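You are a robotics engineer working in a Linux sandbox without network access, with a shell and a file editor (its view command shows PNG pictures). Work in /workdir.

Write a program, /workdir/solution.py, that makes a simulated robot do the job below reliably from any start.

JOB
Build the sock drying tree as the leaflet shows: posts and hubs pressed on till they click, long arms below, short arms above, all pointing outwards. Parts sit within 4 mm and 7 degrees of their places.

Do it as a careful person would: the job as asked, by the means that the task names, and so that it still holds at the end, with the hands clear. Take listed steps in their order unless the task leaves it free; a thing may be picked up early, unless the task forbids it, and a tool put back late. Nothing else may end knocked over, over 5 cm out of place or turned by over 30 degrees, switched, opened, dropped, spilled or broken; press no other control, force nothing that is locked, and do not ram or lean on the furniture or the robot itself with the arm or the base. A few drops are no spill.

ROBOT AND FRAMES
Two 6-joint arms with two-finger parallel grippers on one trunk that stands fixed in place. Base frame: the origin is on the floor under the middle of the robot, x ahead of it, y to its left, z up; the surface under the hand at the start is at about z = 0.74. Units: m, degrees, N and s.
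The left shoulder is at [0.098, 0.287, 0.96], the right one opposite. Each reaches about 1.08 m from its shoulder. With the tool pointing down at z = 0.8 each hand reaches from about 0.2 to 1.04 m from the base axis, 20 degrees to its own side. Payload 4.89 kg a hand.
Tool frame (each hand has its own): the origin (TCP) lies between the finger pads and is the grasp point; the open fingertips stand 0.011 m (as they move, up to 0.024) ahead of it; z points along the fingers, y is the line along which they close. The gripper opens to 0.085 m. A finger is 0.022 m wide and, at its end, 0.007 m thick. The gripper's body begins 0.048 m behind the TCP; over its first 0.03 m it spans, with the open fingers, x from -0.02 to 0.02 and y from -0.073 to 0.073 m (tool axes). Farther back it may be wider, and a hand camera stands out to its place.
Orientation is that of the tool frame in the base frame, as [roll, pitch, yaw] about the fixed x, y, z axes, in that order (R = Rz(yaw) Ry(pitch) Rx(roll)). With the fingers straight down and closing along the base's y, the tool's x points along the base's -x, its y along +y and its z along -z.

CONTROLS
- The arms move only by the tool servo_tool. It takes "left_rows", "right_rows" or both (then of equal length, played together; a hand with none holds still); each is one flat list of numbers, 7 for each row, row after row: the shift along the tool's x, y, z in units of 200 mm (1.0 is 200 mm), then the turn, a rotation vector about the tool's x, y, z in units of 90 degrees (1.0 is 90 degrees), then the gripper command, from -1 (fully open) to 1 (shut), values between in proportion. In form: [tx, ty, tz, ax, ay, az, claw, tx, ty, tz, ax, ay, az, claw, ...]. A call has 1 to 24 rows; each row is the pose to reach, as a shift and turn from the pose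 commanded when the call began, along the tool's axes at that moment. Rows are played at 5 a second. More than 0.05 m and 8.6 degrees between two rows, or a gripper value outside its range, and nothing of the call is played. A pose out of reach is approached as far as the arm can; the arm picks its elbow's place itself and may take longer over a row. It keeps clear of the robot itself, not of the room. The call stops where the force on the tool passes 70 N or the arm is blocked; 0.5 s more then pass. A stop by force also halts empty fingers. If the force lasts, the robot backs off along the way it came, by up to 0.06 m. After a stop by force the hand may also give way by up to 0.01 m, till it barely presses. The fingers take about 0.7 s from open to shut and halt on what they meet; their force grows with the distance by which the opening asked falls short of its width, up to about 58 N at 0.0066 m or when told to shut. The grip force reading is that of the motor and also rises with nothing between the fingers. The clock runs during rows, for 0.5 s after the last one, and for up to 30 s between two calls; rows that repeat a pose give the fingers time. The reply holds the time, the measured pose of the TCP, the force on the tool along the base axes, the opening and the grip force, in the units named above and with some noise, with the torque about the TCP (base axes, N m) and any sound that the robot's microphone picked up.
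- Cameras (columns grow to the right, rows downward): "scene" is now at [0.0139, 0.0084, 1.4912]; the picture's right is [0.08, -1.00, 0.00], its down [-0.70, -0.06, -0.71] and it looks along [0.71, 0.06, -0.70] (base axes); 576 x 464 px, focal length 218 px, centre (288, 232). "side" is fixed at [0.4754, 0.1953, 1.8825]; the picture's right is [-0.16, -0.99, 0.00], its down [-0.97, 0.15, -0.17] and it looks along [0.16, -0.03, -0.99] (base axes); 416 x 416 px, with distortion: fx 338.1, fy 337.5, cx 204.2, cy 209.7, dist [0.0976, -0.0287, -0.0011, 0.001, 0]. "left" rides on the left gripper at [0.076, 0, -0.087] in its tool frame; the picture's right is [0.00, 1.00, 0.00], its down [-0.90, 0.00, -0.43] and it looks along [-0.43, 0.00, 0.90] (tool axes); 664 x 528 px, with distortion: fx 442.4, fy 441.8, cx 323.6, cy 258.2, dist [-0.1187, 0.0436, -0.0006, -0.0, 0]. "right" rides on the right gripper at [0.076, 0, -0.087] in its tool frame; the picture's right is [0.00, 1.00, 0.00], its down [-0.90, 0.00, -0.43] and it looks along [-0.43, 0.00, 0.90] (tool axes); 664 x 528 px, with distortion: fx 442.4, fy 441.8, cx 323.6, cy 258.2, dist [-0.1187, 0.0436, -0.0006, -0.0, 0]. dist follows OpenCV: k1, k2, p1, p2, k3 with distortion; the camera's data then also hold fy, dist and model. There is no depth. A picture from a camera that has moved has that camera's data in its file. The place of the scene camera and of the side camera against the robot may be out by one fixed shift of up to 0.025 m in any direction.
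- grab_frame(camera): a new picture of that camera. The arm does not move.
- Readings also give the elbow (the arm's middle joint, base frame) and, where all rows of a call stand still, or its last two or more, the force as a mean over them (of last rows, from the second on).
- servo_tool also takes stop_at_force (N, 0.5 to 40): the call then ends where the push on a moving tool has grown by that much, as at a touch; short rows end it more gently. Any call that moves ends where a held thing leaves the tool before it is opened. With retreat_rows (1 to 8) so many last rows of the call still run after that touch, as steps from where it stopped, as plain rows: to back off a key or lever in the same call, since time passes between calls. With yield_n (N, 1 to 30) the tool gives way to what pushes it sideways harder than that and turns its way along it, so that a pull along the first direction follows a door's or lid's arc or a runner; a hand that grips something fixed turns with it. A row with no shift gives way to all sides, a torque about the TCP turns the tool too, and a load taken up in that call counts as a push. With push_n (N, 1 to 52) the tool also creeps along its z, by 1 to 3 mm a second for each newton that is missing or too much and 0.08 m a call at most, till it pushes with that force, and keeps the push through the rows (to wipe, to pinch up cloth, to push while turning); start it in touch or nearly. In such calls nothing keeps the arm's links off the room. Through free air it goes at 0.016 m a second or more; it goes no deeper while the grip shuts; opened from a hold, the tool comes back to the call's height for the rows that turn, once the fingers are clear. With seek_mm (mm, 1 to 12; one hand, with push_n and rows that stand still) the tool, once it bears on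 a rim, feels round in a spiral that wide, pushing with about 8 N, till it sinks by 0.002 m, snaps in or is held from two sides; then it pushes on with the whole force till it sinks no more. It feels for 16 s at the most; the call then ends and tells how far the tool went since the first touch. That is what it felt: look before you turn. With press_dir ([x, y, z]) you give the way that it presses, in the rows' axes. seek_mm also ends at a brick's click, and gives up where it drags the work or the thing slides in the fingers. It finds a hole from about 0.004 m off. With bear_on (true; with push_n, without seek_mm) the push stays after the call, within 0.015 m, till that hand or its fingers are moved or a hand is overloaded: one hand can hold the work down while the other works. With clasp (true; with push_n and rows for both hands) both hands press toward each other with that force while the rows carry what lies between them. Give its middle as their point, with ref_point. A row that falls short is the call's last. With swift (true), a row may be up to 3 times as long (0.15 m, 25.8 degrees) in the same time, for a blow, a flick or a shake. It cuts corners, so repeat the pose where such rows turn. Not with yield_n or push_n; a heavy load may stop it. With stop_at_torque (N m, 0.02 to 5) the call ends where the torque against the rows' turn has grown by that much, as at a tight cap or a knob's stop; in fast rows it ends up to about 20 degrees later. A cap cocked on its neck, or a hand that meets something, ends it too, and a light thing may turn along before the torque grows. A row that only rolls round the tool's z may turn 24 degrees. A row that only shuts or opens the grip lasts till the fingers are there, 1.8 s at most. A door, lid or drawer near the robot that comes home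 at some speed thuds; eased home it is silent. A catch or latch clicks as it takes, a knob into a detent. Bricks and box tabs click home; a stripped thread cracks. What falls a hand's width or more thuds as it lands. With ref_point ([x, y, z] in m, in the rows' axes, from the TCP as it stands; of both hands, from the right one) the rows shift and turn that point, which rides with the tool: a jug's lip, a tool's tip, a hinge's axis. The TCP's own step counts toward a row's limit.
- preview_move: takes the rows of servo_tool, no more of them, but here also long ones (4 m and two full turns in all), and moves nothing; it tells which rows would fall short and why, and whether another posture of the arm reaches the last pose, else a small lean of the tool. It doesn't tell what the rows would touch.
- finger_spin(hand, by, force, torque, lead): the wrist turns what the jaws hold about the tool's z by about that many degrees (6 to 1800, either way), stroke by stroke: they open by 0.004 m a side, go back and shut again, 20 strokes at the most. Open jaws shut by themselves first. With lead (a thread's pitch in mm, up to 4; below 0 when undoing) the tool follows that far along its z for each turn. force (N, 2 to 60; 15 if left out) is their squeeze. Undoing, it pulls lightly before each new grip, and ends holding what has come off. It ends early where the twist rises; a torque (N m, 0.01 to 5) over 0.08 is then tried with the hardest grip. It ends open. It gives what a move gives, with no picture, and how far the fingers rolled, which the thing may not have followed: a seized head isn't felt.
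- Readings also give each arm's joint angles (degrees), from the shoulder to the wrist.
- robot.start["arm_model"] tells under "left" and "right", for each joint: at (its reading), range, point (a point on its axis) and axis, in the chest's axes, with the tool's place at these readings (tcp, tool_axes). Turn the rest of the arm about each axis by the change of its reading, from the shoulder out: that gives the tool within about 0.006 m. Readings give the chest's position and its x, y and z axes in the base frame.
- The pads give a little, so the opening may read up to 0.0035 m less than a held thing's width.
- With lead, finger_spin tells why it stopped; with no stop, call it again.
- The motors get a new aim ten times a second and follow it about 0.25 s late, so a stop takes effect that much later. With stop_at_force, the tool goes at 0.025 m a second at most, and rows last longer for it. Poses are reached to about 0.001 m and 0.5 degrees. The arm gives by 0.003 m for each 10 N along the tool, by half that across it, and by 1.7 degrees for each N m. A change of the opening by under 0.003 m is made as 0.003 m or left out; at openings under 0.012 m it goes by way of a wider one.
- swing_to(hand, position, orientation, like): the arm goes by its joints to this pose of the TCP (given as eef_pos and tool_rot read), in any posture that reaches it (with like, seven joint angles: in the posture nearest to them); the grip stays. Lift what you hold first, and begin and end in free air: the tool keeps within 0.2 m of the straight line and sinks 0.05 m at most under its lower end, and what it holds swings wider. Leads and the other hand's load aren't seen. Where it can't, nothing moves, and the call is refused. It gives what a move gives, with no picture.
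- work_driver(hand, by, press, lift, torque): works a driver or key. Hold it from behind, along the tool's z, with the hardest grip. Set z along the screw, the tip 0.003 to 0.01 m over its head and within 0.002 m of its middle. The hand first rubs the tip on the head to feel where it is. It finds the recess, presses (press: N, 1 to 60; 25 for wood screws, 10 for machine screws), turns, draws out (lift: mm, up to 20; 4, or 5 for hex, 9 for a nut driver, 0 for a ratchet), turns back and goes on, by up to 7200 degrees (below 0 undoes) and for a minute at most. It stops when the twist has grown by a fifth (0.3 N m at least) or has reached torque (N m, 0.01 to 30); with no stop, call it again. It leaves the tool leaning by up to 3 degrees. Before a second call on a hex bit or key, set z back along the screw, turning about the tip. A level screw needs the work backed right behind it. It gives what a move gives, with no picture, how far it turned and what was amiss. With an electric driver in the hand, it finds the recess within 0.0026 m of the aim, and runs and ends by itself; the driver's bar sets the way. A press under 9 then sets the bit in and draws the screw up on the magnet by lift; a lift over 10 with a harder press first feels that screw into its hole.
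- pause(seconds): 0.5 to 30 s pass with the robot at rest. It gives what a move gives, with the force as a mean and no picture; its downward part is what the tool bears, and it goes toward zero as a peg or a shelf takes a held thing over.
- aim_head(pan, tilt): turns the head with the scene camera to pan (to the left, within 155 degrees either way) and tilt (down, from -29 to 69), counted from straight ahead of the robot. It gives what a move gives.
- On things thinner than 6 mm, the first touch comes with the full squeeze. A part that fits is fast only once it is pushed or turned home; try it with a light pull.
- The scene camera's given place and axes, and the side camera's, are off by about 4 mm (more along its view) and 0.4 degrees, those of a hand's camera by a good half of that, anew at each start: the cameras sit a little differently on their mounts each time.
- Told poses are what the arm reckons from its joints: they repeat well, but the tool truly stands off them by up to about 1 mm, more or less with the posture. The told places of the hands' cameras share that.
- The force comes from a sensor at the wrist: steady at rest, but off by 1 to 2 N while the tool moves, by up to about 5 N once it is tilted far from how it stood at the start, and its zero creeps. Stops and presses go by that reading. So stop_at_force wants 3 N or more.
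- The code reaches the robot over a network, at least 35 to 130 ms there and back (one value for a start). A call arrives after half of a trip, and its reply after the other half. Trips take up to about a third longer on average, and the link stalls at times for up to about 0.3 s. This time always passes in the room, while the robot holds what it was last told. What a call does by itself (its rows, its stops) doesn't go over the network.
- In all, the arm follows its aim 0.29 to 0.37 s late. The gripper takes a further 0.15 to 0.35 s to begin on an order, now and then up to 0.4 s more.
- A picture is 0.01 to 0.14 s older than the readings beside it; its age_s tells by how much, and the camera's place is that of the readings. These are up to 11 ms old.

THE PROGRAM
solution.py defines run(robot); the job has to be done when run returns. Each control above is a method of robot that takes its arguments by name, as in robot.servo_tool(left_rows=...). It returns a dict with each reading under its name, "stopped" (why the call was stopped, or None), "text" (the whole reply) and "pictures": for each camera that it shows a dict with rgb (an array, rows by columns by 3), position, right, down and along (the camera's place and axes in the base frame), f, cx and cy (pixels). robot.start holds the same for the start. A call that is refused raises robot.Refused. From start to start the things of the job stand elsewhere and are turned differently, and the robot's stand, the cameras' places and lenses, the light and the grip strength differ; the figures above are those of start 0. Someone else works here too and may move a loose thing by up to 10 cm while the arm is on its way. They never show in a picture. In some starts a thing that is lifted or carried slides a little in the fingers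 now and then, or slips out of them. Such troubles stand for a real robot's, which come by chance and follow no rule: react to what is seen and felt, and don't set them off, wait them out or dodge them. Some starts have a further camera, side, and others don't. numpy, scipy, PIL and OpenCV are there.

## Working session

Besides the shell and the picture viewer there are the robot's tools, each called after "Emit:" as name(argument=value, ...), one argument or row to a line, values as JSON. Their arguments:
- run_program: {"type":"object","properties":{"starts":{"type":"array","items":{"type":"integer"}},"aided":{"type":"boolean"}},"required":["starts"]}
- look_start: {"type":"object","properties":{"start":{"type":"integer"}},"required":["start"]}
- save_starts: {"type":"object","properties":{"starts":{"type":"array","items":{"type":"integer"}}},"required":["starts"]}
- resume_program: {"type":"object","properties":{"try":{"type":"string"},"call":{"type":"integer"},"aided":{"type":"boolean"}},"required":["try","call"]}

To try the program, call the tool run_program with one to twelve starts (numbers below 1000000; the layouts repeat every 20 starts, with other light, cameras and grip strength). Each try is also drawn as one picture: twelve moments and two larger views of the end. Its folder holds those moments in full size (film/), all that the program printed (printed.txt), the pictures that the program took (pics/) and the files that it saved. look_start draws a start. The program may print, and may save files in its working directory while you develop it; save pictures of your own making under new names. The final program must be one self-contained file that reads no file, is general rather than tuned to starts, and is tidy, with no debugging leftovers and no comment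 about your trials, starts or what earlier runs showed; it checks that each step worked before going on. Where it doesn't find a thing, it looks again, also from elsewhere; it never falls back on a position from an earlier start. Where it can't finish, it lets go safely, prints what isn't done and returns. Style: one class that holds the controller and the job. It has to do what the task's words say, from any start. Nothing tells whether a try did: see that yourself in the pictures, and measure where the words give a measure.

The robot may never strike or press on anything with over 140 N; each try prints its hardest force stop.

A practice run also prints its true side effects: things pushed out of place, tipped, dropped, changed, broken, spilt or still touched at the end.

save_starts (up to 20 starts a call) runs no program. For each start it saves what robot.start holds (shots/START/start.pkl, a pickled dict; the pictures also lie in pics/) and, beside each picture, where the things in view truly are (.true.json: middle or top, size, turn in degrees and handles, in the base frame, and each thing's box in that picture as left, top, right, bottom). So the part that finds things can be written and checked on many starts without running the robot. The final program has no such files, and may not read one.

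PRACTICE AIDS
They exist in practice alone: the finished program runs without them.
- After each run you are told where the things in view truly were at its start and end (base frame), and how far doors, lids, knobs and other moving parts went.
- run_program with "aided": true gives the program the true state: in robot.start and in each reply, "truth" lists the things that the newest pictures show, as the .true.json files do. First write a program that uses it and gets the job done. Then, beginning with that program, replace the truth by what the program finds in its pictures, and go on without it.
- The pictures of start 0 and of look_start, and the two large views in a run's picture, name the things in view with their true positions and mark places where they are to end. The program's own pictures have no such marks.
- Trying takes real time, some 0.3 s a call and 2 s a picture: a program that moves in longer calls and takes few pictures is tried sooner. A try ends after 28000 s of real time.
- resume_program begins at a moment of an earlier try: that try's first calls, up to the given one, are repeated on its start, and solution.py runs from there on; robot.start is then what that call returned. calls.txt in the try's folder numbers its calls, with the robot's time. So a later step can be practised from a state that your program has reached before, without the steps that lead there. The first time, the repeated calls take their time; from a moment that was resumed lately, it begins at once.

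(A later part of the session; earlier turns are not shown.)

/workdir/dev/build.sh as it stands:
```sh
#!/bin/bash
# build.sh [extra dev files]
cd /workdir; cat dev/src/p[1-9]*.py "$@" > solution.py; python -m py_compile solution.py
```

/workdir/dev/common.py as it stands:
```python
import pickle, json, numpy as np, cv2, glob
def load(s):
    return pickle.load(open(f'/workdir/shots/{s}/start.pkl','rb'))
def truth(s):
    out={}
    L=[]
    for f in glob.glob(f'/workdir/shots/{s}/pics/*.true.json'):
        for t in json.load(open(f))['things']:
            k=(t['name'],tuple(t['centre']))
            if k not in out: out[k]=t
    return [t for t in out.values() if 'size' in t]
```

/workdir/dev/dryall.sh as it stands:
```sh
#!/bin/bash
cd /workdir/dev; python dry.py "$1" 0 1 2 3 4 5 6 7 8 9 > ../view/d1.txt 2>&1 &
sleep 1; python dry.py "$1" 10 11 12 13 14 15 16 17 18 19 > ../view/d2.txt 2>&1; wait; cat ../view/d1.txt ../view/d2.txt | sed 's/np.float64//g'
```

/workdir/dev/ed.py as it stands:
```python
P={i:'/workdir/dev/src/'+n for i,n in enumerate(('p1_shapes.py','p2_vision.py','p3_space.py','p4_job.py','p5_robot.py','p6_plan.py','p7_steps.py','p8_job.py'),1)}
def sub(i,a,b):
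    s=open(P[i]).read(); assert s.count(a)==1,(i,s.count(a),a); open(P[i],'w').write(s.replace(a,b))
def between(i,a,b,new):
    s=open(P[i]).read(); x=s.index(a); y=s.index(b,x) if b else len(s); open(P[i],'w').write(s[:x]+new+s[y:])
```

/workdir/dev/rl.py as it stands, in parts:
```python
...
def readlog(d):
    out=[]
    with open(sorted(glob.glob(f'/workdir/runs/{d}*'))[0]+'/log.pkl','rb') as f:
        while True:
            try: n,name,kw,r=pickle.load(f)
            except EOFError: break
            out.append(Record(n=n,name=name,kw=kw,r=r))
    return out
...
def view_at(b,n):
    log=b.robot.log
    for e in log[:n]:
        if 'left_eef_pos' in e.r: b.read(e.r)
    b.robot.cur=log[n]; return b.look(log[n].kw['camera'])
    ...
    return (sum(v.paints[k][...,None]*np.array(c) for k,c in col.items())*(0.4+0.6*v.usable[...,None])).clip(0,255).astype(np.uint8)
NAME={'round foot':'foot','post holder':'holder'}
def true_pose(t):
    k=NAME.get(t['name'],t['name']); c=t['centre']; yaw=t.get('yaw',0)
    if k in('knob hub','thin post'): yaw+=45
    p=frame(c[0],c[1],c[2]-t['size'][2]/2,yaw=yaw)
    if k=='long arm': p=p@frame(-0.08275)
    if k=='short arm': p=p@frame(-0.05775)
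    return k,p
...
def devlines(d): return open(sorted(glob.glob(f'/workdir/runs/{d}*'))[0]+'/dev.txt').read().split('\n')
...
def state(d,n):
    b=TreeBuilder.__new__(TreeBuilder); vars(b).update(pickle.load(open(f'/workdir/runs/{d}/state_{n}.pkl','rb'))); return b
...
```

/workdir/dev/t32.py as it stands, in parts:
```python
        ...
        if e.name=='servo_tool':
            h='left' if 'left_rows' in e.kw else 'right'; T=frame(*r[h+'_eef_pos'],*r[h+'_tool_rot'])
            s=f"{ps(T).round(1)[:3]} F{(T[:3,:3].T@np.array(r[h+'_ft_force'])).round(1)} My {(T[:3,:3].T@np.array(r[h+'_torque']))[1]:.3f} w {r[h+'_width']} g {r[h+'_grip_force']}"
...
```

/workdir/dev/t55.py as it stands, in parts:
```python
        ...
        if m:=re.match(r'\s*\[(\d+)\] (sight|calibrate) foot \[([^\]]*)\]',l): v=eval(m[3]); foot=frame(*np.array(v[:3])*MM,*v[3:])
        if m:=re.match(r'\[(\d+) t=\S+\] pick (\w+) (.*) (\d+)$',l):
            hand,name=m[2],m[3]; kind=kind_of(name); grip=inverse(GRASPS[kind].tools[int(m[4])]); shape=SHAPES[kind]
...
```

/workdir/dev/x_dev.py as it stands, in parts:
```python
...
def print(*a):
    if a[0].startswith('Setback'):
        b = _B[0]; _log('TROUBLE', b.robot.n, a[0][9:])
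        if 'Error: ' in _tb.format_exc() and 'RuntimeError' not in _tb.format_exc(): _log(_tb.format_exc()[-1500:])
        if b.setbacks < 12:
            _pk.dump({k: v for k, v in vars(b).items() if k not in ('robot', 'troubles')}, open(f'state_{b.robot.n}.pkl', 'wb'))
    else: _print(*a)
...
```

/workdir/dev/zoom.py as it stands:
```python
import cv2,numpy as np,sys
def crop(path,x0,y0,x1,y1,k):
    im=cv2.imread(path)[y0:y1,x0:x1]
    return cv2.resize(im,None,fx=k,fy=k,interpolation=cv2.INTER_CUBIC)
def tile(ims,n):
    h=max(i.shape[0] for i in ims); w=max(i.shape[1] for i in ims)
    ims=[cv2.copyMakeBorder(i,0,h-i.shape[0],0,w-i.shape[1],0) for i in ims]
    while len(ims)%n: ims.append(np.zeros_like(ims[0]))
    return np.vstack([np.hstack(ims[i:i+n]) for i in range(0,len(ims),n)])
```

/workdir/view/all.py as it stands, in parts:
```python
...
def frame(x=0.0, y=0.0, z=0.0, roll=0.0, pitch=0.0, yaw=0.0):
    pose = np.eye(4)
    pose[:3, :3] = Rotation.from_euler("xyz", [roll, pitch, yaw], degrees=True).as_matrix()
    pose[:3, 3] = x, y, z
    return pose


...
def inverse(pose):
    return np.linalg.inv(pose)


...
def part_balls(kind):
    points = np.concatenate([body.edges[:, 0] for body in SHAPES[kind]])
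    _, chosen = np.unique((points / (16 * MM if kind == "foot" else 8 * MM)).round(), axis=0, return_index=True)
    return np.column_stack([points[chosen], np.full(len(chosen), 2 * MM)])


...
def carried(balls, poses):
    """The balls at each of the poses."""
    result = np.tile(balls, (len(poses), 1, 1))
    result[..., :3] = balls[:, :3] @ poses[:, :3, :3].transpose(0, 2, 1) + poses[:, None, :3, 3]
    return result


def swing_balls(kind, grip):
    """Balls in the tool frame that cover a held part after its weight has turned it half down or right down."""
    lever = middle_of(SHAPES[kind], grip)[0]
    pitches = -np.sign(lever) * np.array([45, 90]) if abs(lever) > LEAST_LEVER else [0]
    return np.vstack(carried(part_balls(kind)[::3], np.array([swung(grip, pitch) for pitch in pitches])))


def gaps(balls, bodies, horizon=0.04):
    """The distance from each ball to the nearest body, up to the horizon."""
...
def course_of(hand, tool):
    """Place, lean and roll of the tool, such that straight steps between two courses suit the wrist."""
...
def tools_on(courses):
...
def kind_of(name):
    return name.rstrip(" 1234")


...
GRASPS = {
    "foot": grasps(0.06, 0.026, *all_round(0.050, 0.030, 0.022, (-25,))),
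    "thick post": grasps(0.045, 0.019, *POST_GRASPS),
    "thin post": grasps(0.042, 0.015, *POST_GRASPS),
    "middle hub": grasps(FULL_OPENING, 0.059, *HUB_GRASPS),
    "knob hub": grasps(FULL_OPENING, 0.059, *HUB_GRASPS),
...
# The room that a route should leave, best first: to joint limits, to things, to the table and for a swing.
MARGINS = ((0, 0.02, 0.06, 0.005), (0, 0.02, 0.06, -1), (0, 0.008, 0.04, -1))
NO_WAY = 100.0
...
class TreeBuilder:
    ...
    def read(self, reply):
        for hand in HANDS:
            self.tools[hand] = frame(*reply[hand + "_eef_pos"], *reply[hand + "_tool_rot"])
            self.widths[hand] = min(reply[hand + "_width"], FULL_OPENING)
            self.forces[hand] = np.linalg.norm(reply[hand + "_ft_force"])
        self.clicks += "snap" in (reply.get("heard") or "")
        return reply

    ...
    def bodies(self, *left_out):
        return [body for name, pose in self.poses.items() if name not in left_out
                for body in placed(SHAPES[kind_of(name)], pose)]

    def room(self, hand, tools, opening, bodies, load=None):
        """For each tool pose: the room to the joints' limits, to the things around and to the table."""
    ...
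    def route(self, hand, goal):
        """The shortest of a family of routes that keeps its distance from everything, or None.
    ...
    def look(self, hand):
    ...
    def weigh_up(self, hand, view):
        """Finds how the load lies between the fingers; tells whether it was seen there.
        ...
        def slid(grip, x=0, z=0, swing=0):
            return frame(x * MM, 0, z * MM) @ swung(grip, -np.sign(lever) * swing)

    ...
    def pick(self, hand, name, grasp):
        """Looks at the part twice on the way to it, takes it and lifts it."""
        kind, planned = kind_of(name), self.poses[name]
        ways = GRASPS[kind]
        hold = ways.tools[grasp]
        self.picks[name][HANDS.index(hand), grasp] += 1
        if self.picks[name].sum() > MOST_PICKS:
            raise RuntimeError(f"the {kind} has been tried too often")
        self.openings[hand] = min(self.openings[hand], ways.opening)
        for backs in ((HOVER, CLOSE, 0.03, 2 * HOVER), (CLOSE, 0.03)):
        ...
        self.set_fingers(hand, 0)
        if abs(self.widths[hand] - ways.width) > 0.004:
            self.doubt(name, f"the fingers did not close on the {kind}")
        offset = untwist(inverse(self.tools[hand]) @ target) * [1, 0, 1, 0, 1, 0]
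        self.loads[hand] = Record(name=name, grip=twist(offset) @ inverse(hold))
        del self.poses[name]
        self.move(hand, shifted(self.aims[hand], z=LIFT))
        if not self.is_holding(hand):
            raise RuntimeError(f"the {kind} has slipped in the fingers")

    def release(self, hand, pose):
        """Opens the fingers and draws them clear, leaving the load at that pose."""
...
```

View /workdir/runs/025_start170/film.png

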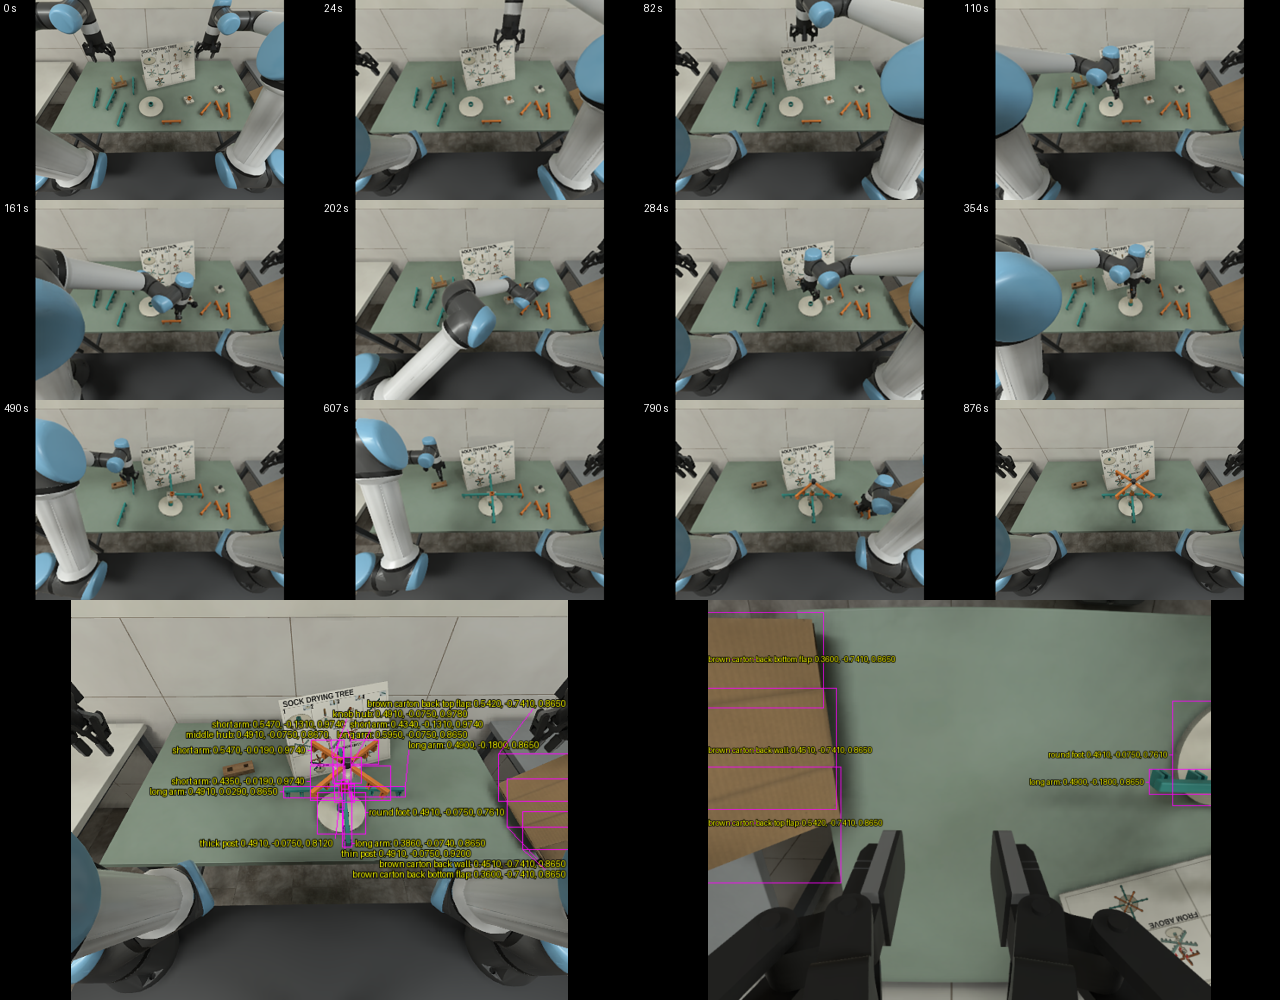

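```bash
cd /workdir/dev; grep "sight foot\|calibrate\|identify foot" ../runs/025_start157/dev.txt | awk '{print $1,$4,$5,$9}' | tr -d ',[]' | tr '\n' ';'; echo; python - <<'E'
from rl import *
L=readlog('025_start157')
last=None
for e in L:
    for t in e.r.get('truth') or []:
        if t['name']=='round foot':
            k=(tuple(t['centre']),t['yaw'])
            if last is None or np.linalg.norm(np.subtract(k[0],last[0]))>.002 or abs(k[1]-last[1])>1: print(e.n,e.name,k); last=k
for e in L[345:385]:
    r=e.r
    if 'left_eef_pos' in r:
        h='left' if 'left_rows' in e.kw else 'right'
        print(e.n,h,len(e.kw.get(h+'_rows',[]))//7,r[h+'_eef_pos'],np.round(r[h+'_tool_rot']),r[h+'_ft_force'],r[h+'_width'],r.get('heard'),[(t['centre'],t['tilt']) for t in r.get('truth') or [] if t['name']=='short arm' and t['tilt']>3])
E
```

```text
18 696.7 75.0 -4.2;29 697.4 75.3 -5.2;29 699.4 73.0 -4.7;39 700.9 74.4 -4.9;39 699.2 72.9 -4.7;67 699.5 72.7 -4.2;69 699.2 73.0 -4.6;81 714.9 -0.1 45.2;91 714.9 -0.4 44.8;91 715.1 -0.2 44.9;101 714.7 -0.3 45.1;101 714.8 -0.1 45.0;114 715.0 -0.3 45.7;116 715.0 -0.2 45.5;134 715.1 -0.2 45.3;136 715.0 -0.4 45.4;156 716.4 -0.5 45.5;158 716.4 -0.6 45.6;176 715.8 -0.6 45.6;178 715.7 -0.7 45.6;196 715.5 -0.1 45.7;198 715.5 -0.0 45.6;217 716.2 0.2 45.6;219 716.2 0.2 45.6;232 715.5 -0.8 44.9;246 715.9 -0.6 45.7;248 715.9 -0.6 45.7;269 715.6 -0.6 45.5;271 715.7 -0.7 45.4;290 715.8 -0.5 45.2;292 715.9 -0.7 45.3;310 715.6 -0.3 45.3;312 715.6 -0.0 45.1;331 716.4 -0.4 45.2;333 716.4 -0.4 45.3;384 715.6 -0.6 46.1;390 729.3 -17.5 64.2;430 729.7 -17.2 63.9;432 729.5 -17.1 64.0;445 729.4 -17.7 64.1;
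0 start ((0.699, 0.073, 0.761), -5.0)
73 servo_tool ((0.699, 0.073, 0.821), -5.0)
74 servo_tool ((0.716, 0.0, 0.82), 44.0)
76 servo_tool ((0.715, 0.0, 0.816), 45.0)
77 servo_tool ((0.715, 0.0, 0.765), 45.0)
78 servo_tool ((0.715, 0.0, 0.761), 45.0)
352 servo_tool ((0.724, -0.019, 0.761), 63.0)
353 servo_tool ((0.729, -0.024, 0.761), 70.0)
371 servo_tool ((0.73, -0.021, 0.761), 67.0)
373 servo_tool ((0.73, -0.018, 0.761), 63.0)
346 left 4 [0.541, -0.0651, 0.8146] [-180.    0.  -90.] [0.3, -0.4, 0.7] 0.0337 None []
348 left 3 [0.5401, -0.0662, 0.8054] [-180.    0.  -90.] [-0.2, -0.3, 1.1] 0.0337 None []
349 left 8 [0.5403, -0.0658, 0.7752] [-180.    0.  -90.] [-0.2, -0.6, 0.8] 0.0337 None []
350 left 2 [0.5403, -0.0658, 0.7753] [-180.    0.  -90.] [-0.1, -0.3, 0.6] 0.0121 None []
351 left 5 [0.5402, -0.0658, 0.8348] [-180.   -0.  -90.] [0.6, -0.2, -0.8] 0.0121 None [([0.54, -0.044, 0.804], 32)]
352 left 21 [0.5983, -0.1232, 0.9356] [180.   0. 180.] [-2.7, 1.3, 1.1] 0.0121 None [([0.62, -0.123, 0.905], 32)]
353 left 21 [0.6564, -0.181, 1.0308] [-180.    0.   90.] [-0.3, -0.2, -1.2] 0.0121 None [([0.657, -0.203, 1.0], 32)]
354 left 6 [0.717, -0.0767, 1.0313] [-180.    0.   90.] [-0.1, -0.9, 0.8] 0.0121 None [([0.717, -0.099, 1.0], 32)]
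356 left 2 [0.717, -0.0768, 1.0313] [-180.    0.   90.] [-0.1, -1.3, 0.5] 0.0121 None [([0.717, -0.099, 1.0], 32)]
357 left 22 [0.7171, -0.0771, 1.0717] [-180.    0.   90.] [0.4, -0.4, -0.9] 0.0121 None [([0.717, -0.099, 1.04], 32)]
359 left 12 [0.4446, 0.0149, 1.1409] [180.  31.  90.] [-0.4, -0.8, 0.5] 0.0121 None []
360 left 13 [0.5, -0.0435, 0.833] [179.  31.  89.] [-0.7, -0.8, 1.0] 0.0121 None []
362 left 2 [0.5, -0.0435, 0.833] [179.  31.  89.] [-0.8, -1.1, 0.7] 0.0121 None []
363 left 22 [0.5, -0.043, 0.8735] [179.  31.  89.] [-1.0, -0.5, 0.2] 0.0121 None []
365 left 4 [0.4998, -0.0418, 0.8338] [180.  39.  90.] [-0.6, -1.1, 1.8] 0.0121 None [([0.5, -0.079, 0.822], 5)]
367 left 3 [0.4999, -0.0416, 0.8285] [180.  39.  90.] [-1.4, -0.9, 1.3] 0.0121 None [([0.5, -0.079, 0.817], 5)]
368 left 11 [0.5001, -0.042, 0.7787] [-180.   39.   90.] [-1.9, -1.1, 1.9] 0.0121 None [([0.5, -0.079, 0.767], 5)]
369 left 18 [0.5002, -0.0422, 0.7742] [180.  39.  90.] [-1.4, -0.9, 2.5] 0.0121 None [([0.5, -0.08, 0.762], 5)]
370 left 2 [0.5002, -0.0422, 0.7742] [-180.   39.   90.] [-1.4, -1.2, 2.4] 0.0337 None []
371 left 4 [0.5003, -0.0171, 0.8044] [-180.   39.   90.] [-1.8, -1.9, -1.2] 0.0337 None []
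373 left 13 [0.4609, 0.2426, 0.9614] [-166.   14.  137.] [-0.3, -1.2, 0.4] 0.0337 None []
374 left 15 [0.4208, 0.5021, 1.1184] [-180.    0.  180.] [0.1, -0.8, 0.4] 0.0337 None []
375 right 20 [0.5017, -0.0515, 0.8487] [-180.    0.   90.] [0.8, -0.4, 0.6] 0.0343 None []
377 right 4 [0.5005, -0.0519, 0.8144] [180.  -0.  90.] [0.9, 0.4, 0.7] 0.0343 None []
379 right 3 [0.5006, -0.0519, 0.8047] [180.  -0.  90.] [0.5, 0.1, 0.6] 0.0343 None []
380 right 7 [0.5005, -0.0509, 0.7745] [180.  -0.  90.] [0.9, 0.1, 0.5] 0.0343 None []
381 right 2 [0.5005, -0.0509, 0.7745] [180.  -0.  90.] [0.9, 0.1, 0.5] 0.0117 None []
382 right 5 [0.5008, -0.0508, 0.8344] [180.  -0.  90.] [0.7, 0.3, -0.3] 0.0117 None []
383 right 17 [0.7164, -0.0759, 1.0304] [180.  -0.  90.] [0.2, 0.4, 0.0] 0.0117 None []
```

```bash
cd /workdir/dev; cat > t57.py <<'E'
from rl import *
for d in sys.argv[1:]:
    d=d.rstrip('/').split('/')[-1]; lines=devlines(d); ev=[]
    for l in lines:
        if m:=re.match(r'\[(\d+) t=\S+\] pick (\w+) (.*) (\d+)$',l): cur=(int(m[1]),m[2],kind_of(m[3]))
        if (m:=re.match(r'TROUBLE (\d+) .*(slid far|left the tool)',l)) and cur: ev.append((*cur,int(m[1]),m[2])); cur=None
    if not ev: continue
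    L=readlog(d)
    for n0,hand,kind,n1,what in ev:
        shut=next((e.n for e in L[n0:n1+1] if e.name=='servo_tool' and e.kw.get(hand+'_rows',[0]*7)[6]>.99),None)
        out=[]
        for e in L[shut+1:n1+1]:
            if 'left_eef_pos' not in e.r or e.name!='servo_tool': continue
            T=[t for t in e.r.get('truth') or [] if NAME.get(t['name'],t['name'])==kind and np.linalg.norm(np.subtract(t['centre'],e.r[hand+'_eef_pos']))<.09]
            out.append((T[0]['tilt'] if T else '?',round(e.r[hand+'_eef_pos'][2],2)))
        print(d[:3]+d[9:],kind,what[:5],out)
E
python t57.py ../runs/017_* ../runs/02[01345]_*
```

```text
01724 long arm slid  [(27, 0.84), (27, 0.92)]
01727 short arm slid  [(0, 0.83), (53, 1.1), (53, 1.03)]
01732 middle hub left  [(0, 0.83), (0, 0.83)]
01732 short arm left  [(0, 0.84)]
01732 long arm left  [(0, 0.83), ('?', 0.96)]
01732 long arm slid  [(22, 0.83), (22, 0.96), (22, 0.92)]
0200 middle hub left  [(0, 0.83)]
0200 thin post slid  [(98, 0.83), (97, 0.88), (63, 0.88), (8, 0.88)]
0200 short arm slid  [(51, 0.83), (51, 1.03), (51, 1.03), (51, 1.03)]
0200 short arm left  [(0, 0.83), ('?', 1.03)]
02010 long arm left  [(0, 0.84), ('?', 0.92)]
02012 knob hub left  [(0, 0.83)]
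02017 short arm slid  [(46, 0.84), (66, 1.03), (66, 1.03)]
0205 knob hub left  [(0, 0.83), (0, 1.03), ('?', 1.03), ('?', 1.03), ('?', 1.03), ('?', 1.07), ('?', 1.12), ('?', 1.12), ('?', 1.12), ('?', 1.12), ('?', 1.12), ('?', 1.0), ('?', 1.13), ('?', 1.12), ('?', 1.12), ('?', 1.12), ('?', 1.12), ('?', 1.12), ('?', 1.12), ('?', 1.13), ('?', 1.13), ('?', 1.13), ('?', 1.13), ('?', 0.98), ('?', 0.83), ('?', 0.83), (126, 0.79), (126, 0.79), ('?', 0.79), ('?', 0.79), ('?', 0.79), ('?', 0.81)]
0206 long arm left  [(0, 0.83), ('?', 1.06)]
0206 short arm left  [(107, 0.83), (107, 1.08), (15, 1.08), (93, 0.83)]
02110 long arm left  [(0, 0.84), ('?', 0.96)]
02112 thick post left  [(0, 0.89), ('?', 0.89)]
02112 short arm left  [(0, 0.83)]
0212 long arm slid  [(0, 0.83), (8, 1.03), (8, 1.03), (8, 0.92)]
0212 short arm left  [(107, 0.83), ('?', 0.87)]
0212 short arm left  [(107, 0.83)]
0215 long arm slid  [(0, 0.84), (78, 0.92)]
0215 long arm slid  [(25, 0.83), (25, 0.92)]
0215 knob hub left  [(0, 0.83), ('?', 0.89)]
0217 long arm left  [(0, 0.83), (0, 0.92), ('?', 0.92)]
0217 short arm slid  [(35, 0.83), (35, 1.03), (35, 1.03), (35, 1.03)]
024120 short arm left  [(0, 0.83), ('?', 0.86)]
024122 long arm slid  [(0, 0.84), (49, 0.87), (28, 0.84), (27, 0.84)]
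024122 foot left  [(0, 0.85), ('?', 0.89)]
024130 short arm slid  [(0, 0.84), (3, 0.89), (3, 0.89), (2, 0.92), (32, 0.84), (35, 0.83)]
024132 long arm slid  [(26, 0.83), (27, 0.92)]
024132 short arm slid  [(43, 0.83), (43, 1.03), (43, 1.03)]
024132 short arm slid  [(0, 0.83), (3, 1.1), (12, 1.03)]
024135 middle hub left  [(0, 0.83)]
024135 foot left  [(0, 0.85)]
024135 short arm left  [(0, 0.83)]
025143 middle hub left  [(0, 0.83), (17, 0.83)]
025145 short arm left  [(0, 0.84), ('?', 0.87)]
025147 long arm slid  [(0, 0.84), (0, 0.92), (3, 0.91)]
025154 short arm slid  [(41, 0.84), (41, 1.1), (41, 1.03)]
025157 short arm slid  [(0, 0.83), (22, 0.88), (22, 0.84)]
025157 short arm slid  [(32, 0.83), (32, 0.94), (32, 1.03), (32, 1.03)]
025157 short arm slid  [(23, 0.84), (23, 1.03)]
025170 short arm slid  [(29, 0.84), (29, 0.84)]
025170 long arm left  [('?', 0.83)]
```

```bash
cd /workdir/dev; cat > t58.py <<'E'
from rl import *
b=state('025_start157',355); h='left'; ld=b.loads[h]; slid=ld.grip; ld.grip=inverse(GRASPS['short arm'].tools[0])
goal=b.aims[h]; b.aims[h]=frame(0.5402,-0.0658,0.8348,180,0,-90); t=time.time(); c=b.route(h,goal); print(time.time()-t); print(np.array(c).round(3))
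p=np.vstack([np.linspace(a,e,20) for a,e in zip(c,c[1:])]); T=tools_on(p); B=b.bodies()
print('swing',(gaps(carried(swing_balls('short arm',ld.grip),T),B).min(1)*1000).round()[::2])
print('true ',(gaps(carried(carried(part_balls('short arm'),slid[None])[0],T),B).min(1)*1000).round()[::2])
print(len(part_balls('short arm')),len(part_balls('long arm')))
E
python t58.py
```

```text
9.090513229370117
[[ 0.54  -0.066  0.835 -0.     0.     1.571]
 [ 0.54  -0.066  0.935 -0.     0.     1.571]
 [ 0.657 -0.18   0.935 -0.     0.    -1.566]
 [ 0.657 -0.18   1.031 -0.     0.    -1.566]
 [ 0.717 -0.076  1.031 -0.     0.    -1.566]
 [ 0.717 -0.076  1.031 -0.     0.    -1.566]]
swing [38. 36. 35. 35. 36. 38. 40. 40. 40. 40. 40. 30. 22. -2. -4. -5. -3.  2. 17. 37. 40. 40. 40. 40. 40. 40. 40. 40. 40. 40. 40. 40. 40. 40. 40. 40. 40. 40. 33. 22. 17. 17. 17. 17. 17. 17. 17. 17. 17.
 17.]
true  [40. 40. 39. 38. 38. 38. 40. 40. 40. 40. 40. 40. 29. -4. -3.  5. 26. 31. 37. 40. 40. 40. 40. 40. 40. 40. 40. 40. 40. 40. 40. 40. 40. 40. 40. 40. 40. 40. 40. 32. 27. 27. 27. 27. 27. 27. 27. 27. 27.
 27.]
123 163
```

```bash
cd /workdir/dev; cat >> t58.py <<'E'
s,e=course_of(h,b.aims[h]),course_of(h,goal)
for z in (1.066,1.1,1.17):
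    c=[s,np.r_[s[:2],z,s[3:]],np.r_[e[:2],z,e[3:]],e]
    p=np.vstack([np.linspace(a,e_,8) for a,e_ in zip(c,c[1:])]); T=tools_on(p)
    print(z); print((b.room(h,T,b.widths[h],B,ld).T*1000).round()); print((gaps(carried(swing_balls('short arm',ld.grip),T),B).min(1)*1000).round())
E
python t58.py | tail -15
```

```text
1.066
[[ 84.  84.  84.  84.  84.  84.  84.  84.  84. 124. 107.  89.  71.  53.  34.  15.  15.  17.  19.  22.  24.  26.  28.  30.]
 [ 22.  16.  19.  37.  29.  23.  26.  40.  40.  38.  38.  40.  40.  40.  40.  38.  38.  35.  32.  29.  27.  26.  25.  21.]
 [ 58.  91. 124. 157. 190. 223. 256. 289. 289. 289. 289. 289. 289. 289. 289. 289. 289. 284. 279. 274. 269. 264. 259. 254.]]
[38. 35. 40. 40. 40. 35. 29. 28. 28.  9. 23. 34. 40. 35. 25. 17. 17. 17. 17. 17. 17. 17. 17. 17.]
1.1
[[ 84.  84.  84.  84.  84.  84.  84.  84.  84. 106.  89.  72.  55.  37.  18.  -0.  -0.   4.   9.  13.  17.  22.  26.  30.]
 [ 22.  16.  23.  35.  24.  25.  40.  40.  40.  40.  40.  40.  40.  40.  40.  40.  40.  40.  40.  40.  34.  29.  26.  21.]
 [ 58.  96. 134. 172. 210. 247. 285. 323. 323. 323. 323. 323. 323. 323. 323. 323. 323. 313. 304. 294. 284. 274. 264. 254.]]
[38. 36. 40. 40. 40. 29. 28. 39. 39. 34. 40. 40. 40. 40. 40. 36. 36. 29. 22. 17. 17. 17. 17. 17.]
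1.17
[[ 84.  84.  84.  84.  84.  84.  84.  81.  81.  65.  50.  33.  17.  -0. -18. -36. -36. -25. -15.  -5.   4.  13.  22.  30.]
 [ 22.  16.  36.  27.  25.  40.  40.  40.  40.  40.  40.  40.  40.  40.  40.  40.  40.  40.  40.  40.  40.  40.  29.  21.]
 [ 58. 106. 154. 202. 250. 297. 345. 393. 393. 393. 393. 393. 393. 393. 393. 393. 393. 373. 354. 334. 314. 294. 274. 254.]]
[38. 38. 40. 40. 29. 30. 40. 40. 40. 40. 40. 40. 40. 40. 40. 40. 40. 40. 40. 40. 29. 18. 17. 17.]
```

```bash
cd /workdir/dev; python - <<'E'
from ed import *
sub(4,'MARGINS = ((0, 0.02, 0.06, 0.005), (0, 0.02, 0.06, -1), (0, 0.008, 0.04, -1))','MARGINS = ((0, 0.02, 0.06, 0.005), (0, 0.012, 0.05, 0.005), (0, 0.02, 0.06, -1), (0, 0.008, 0.04, -1))')
sub(3,'np.array([45, 90])','np.array([25, 50, 90])')
sub(3,'after its weight has turned it half down or right down.','at stages of the swing that its weight may give it.')
sub(7,'''            raise RuntimeError(f"the {kind} has slipped in the fingers")
''','''            raise RuntimeError(f"the {kind} has slipped in the fingers")
        self.weigh_up(hand, self.look(hand))
''')
sub(7,'"""Looks at the part twice on the way to it, takes it and lifts it."""','"""Looks at the part twice on the way to it, takes it, lifts it and sees how it hangs."""')
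E
python t58.py | head -9; cat x_inject.py; grep -h "load " ../runs/02[45]*/dev.txt | grep -c "sc True";  grep -H "load " ../runs/02[145]*/dev.txt | grep "sc False" | cut -c9-90
```

```text
6.805581569671631
[[ 0.54  -0.066  0.835 -0.     0.     1.571]
 [ 0.54  -0.066  0.835 -0.     0.     1.571]
 [ 0.517 -0.076  0.835 -0.     0.    -1.566]
 [ 0.517 -0.076  1.031 -0.     0.    -1.566]
 [ 0.717 -0.076  1.031 -0.     0.    -1.566]
 [ 0.717 -0.076  1.031 -0.     0.    -1.566]]
swing [37. 37. 37. 37. 37. 37. 37. 37. 37. 37. 37. 40. 40. 40. 40. 40. 40. 40. 40. 40. 40. 40. 40. 40. 40. 40. 40. 40. 40. 40. 40. 40. 36. 35. 35. 35. 35. 23. 18. 17. 17. 17. 17. 17. 17. 17. 17. 17. 17.
 17.]
# fault injection: the hand opens by itself near the tree, once or twice a run
_line_up = Dev.line_up
def _inj(s, hand, seat):
    if s.inject is None:
        s.rng = np.random.default_rng(int(abs(s.robot.start['left_eef_pos'][0]) * 1e5) + 1)
        s.inject = [int(s.rng.integers(3, 9)), int(s.rng.integers(9, 13))]
    if len(s.tree) in s.inject:
        s.inject.remove(len(s.tree)); load = s.loads[hand]; step = STEPS[kind_of(load.name)]
        aim = shifted(s.poses['foot'] @ seat @ inverse(load.grip), z=step.depth + 0.03)
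        r = s.rng.uniform(.02, .07) + .03 * (step.count == 1)
        s.travel(hand, *[shifted(aim, r * np.cos(a), r * np.sin(a)) for a in s.rng.uniform(0, 6.28, 8)])
        _log('INJECT', s.robot.n, load.name)
        s.set_fingers(hand, s.widths[hand] + .015); s.robot.pause(seconds=1)
        raise RuntimeError('injected drop')
    return _line_up(s, hand, seat)
Dev.line_up = _inj
671
021_start12/dev.txt:  [385] load knob hub [-0.0, 0.0, 0.0, 0.0, 0.0, -0.0] sc Fals
021_start5/dev.txt:  [234] load long arm 3 [-0.0, 0.0, -0.0, -0.0, 0.0, 0.0] sc Fa
021_start7/dev.txt:  [416] load short arm 3 [0.0, 0.0, 0.0, -0.0, 0.0, -0.0] sc Fa
021_start7/dev.txt:  [418] load short arm 3 [0.0, 0.0, 0.0, -0.0, 0.0, -0.0] sc Fa
024_start122/dev.txt:  [72] load long arm 3 [0.0, 0.0, 0.0, -0.0, 0.0, 0.0] sc Fal
024_start126/dev.txt:  [180] load long arm 4 [-0.0, 0.0, 0.0, 0.0, 0.0, 0.0] sc Fa
024_start126/dev.txt:  [206] load long arm 4 [-0.0, 0.0, 0.0, 0.0, 0.0, 0.0] sc Fa
024_start126/dev.txt:  [209] load long arm 4 [-0.0, 0.0, 0.0, 0.0, 0.0, 0.0] sc Fa
024_start136/dev.txt:  [308] load short arm 1 [0.0, -0.0, 0.0, -0.0, 0.0, 0.0] sc 
025_start157/dev.txt:  [57] load short arm 2 [0.0, -0.0, -0.0, -0.0, 0.0, 0.0] sc 
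025_start157/dev.txt:  [366] load short arm 2 [-0.0, -0.0, 0.0, -0.0, 0.0, -0.0] s
025_start157/dev.txt:  [412] load short arm 2 [-0.0, 0.0, -0.0, 0.0, 0.0, 0.0] sc 
```

```bash
cd /workdir/dev; ./build.sh dev/wrap.py dev/x_dev.py; awk 'length>120' src/*.py; timeout 570 ./dryall.sh "[0]" | cut -c1-150 | awk '{$3="";print}' | cut -c1-140
```

```text
0 0  [([740.0, -0.0, 740.0, 0.0, 0.0, 0.0], (0.24))] rrrllRlllllrlRLrR 1619 carry 83 s exposure 3.31 seat 0.042
1 0  [([640.0, 100.0, 740.0, 0.0, 0.0, 60.0], (0.24))] lllllrlllrRrrr 1442 carry 91 s exposure 5.62 seat 0.047
2 0  [([615.0, -50.0, 740.0, 0.0, 0.0, 0.0], (0.25))] llllLlllLlrrrlr 1473 carry 89 s exposure 3.18 seat 0.039
3 0  [([640.0, 125.0, 740.0, 0.0, 0.0, 45.0], (0.21))] llllllLllrrlll 1348 carry 84 s exposure 3.91 seat 0.051
4 0  [([640.0, 125.0, 740.0, 0.0, 0.0, 75.0], (0.2))] llllllrlllrllL 1420 carry 89 s exposure 3.64 seat 0.053
5 0  [([740.0, 50.0, 740.0, 0.0, 0.0, 45.0], (0.24))] llrlllllllLlrLRrL 1758 {'the left hand has no free route': 1} carry 124 s exposure 4.8
6 0  [([740.0, -75.0, 740.0, 0.0, 0.0, 15.0], (0.24))] lllrlrLlRrlrrrRr 1607 carry 95 s exposure 4.62 seat 0.041
7 0  [([615.0, 125.0, 740.0, 0.0, 0.0, 75.0], (0.22))] llllllrlrrrlr 1479 carry 101 s exposure 5.14 seat 0.058
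8 0  [([740.0, -50.0, 740.0, 0.0, 0.0, 60.0], (0.24))] lllrrrlllrrrLr 1453 carry 79 s exposure 3.21 seat 0.047
9 0  [([590.0, -225.0, 740.0, 0.0, 0.0, 0.0], (0.23))] rrllrrllrlrRrrR 1587 carry 94 s exposure 3.59 seat 0.049
10 0  [([515.0, -75.0, 740.0, 0.0, 0.0, 0.0], (0.17))] rlllllllrlrrrRR 1443 carry 92 s exposure 7.55 seat 0.093
11 0  [([715.0, -0.0, 740.0, 0.0, 0.0, 0.0], (0.17))] rllllllllrrRlr 1416 carry 95 s exposure 3.94 seat 0.069
12 0  [([740.0, 50.0, 740.0, 0.0, 0.0, 0.0], (0.24))] rrlrllRlllllRrLrL 1638 carry 85 s exposure 5.76 seat 0.048
13 0  [([740.0, 50.0, 740.0, 0.0, 0.0, 0.0], (0.23))] lllllrLllllrrLrL 1546 carry 80 s exposure 5.10 seat 0.050
14 0  [([665.0, 75.0, 740.0, 0.0, 0.0, 0.0], (0.24))] llllrllLllrllLr 1430 carry 87 s exposure 5.35 seat 0.042
15 0  [([740.0, -75.0, 740.0, 0.0, 0.0, 30.0], (0.22))] lrrllLlrlllrrRRl 1618 carry 101 s exposure 4.06 seat 0.051
16 0  [([690.0, 50.0, 740.0, 0.0, 0.0, 45.0], (0.24))] lllrLllllrrrrr 1485 carry 86 s exposure 5.22 seat 0.042
17 0  [([715.0, 50.0, 740.0, 0.0, 0.0, 30.0], (0.25))] lllllllllrlrrL 1321 carry 78 s exposure 2.71 seat 0.039
18 0  [([590.0, -0.0, 740.0, 0.0, 0.0, 0.0], (0.24))] llllrlLlllrlRrr 1485 carry 88 s exposure 4.61 seat 0.046
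19 0  [([690.0, -75.0, 740.0, 0.0, 0.0, 30.0], (0.22))] lllllllllrRrrr 1357 carry 87 s exposure 3.73 seat 0.053
```

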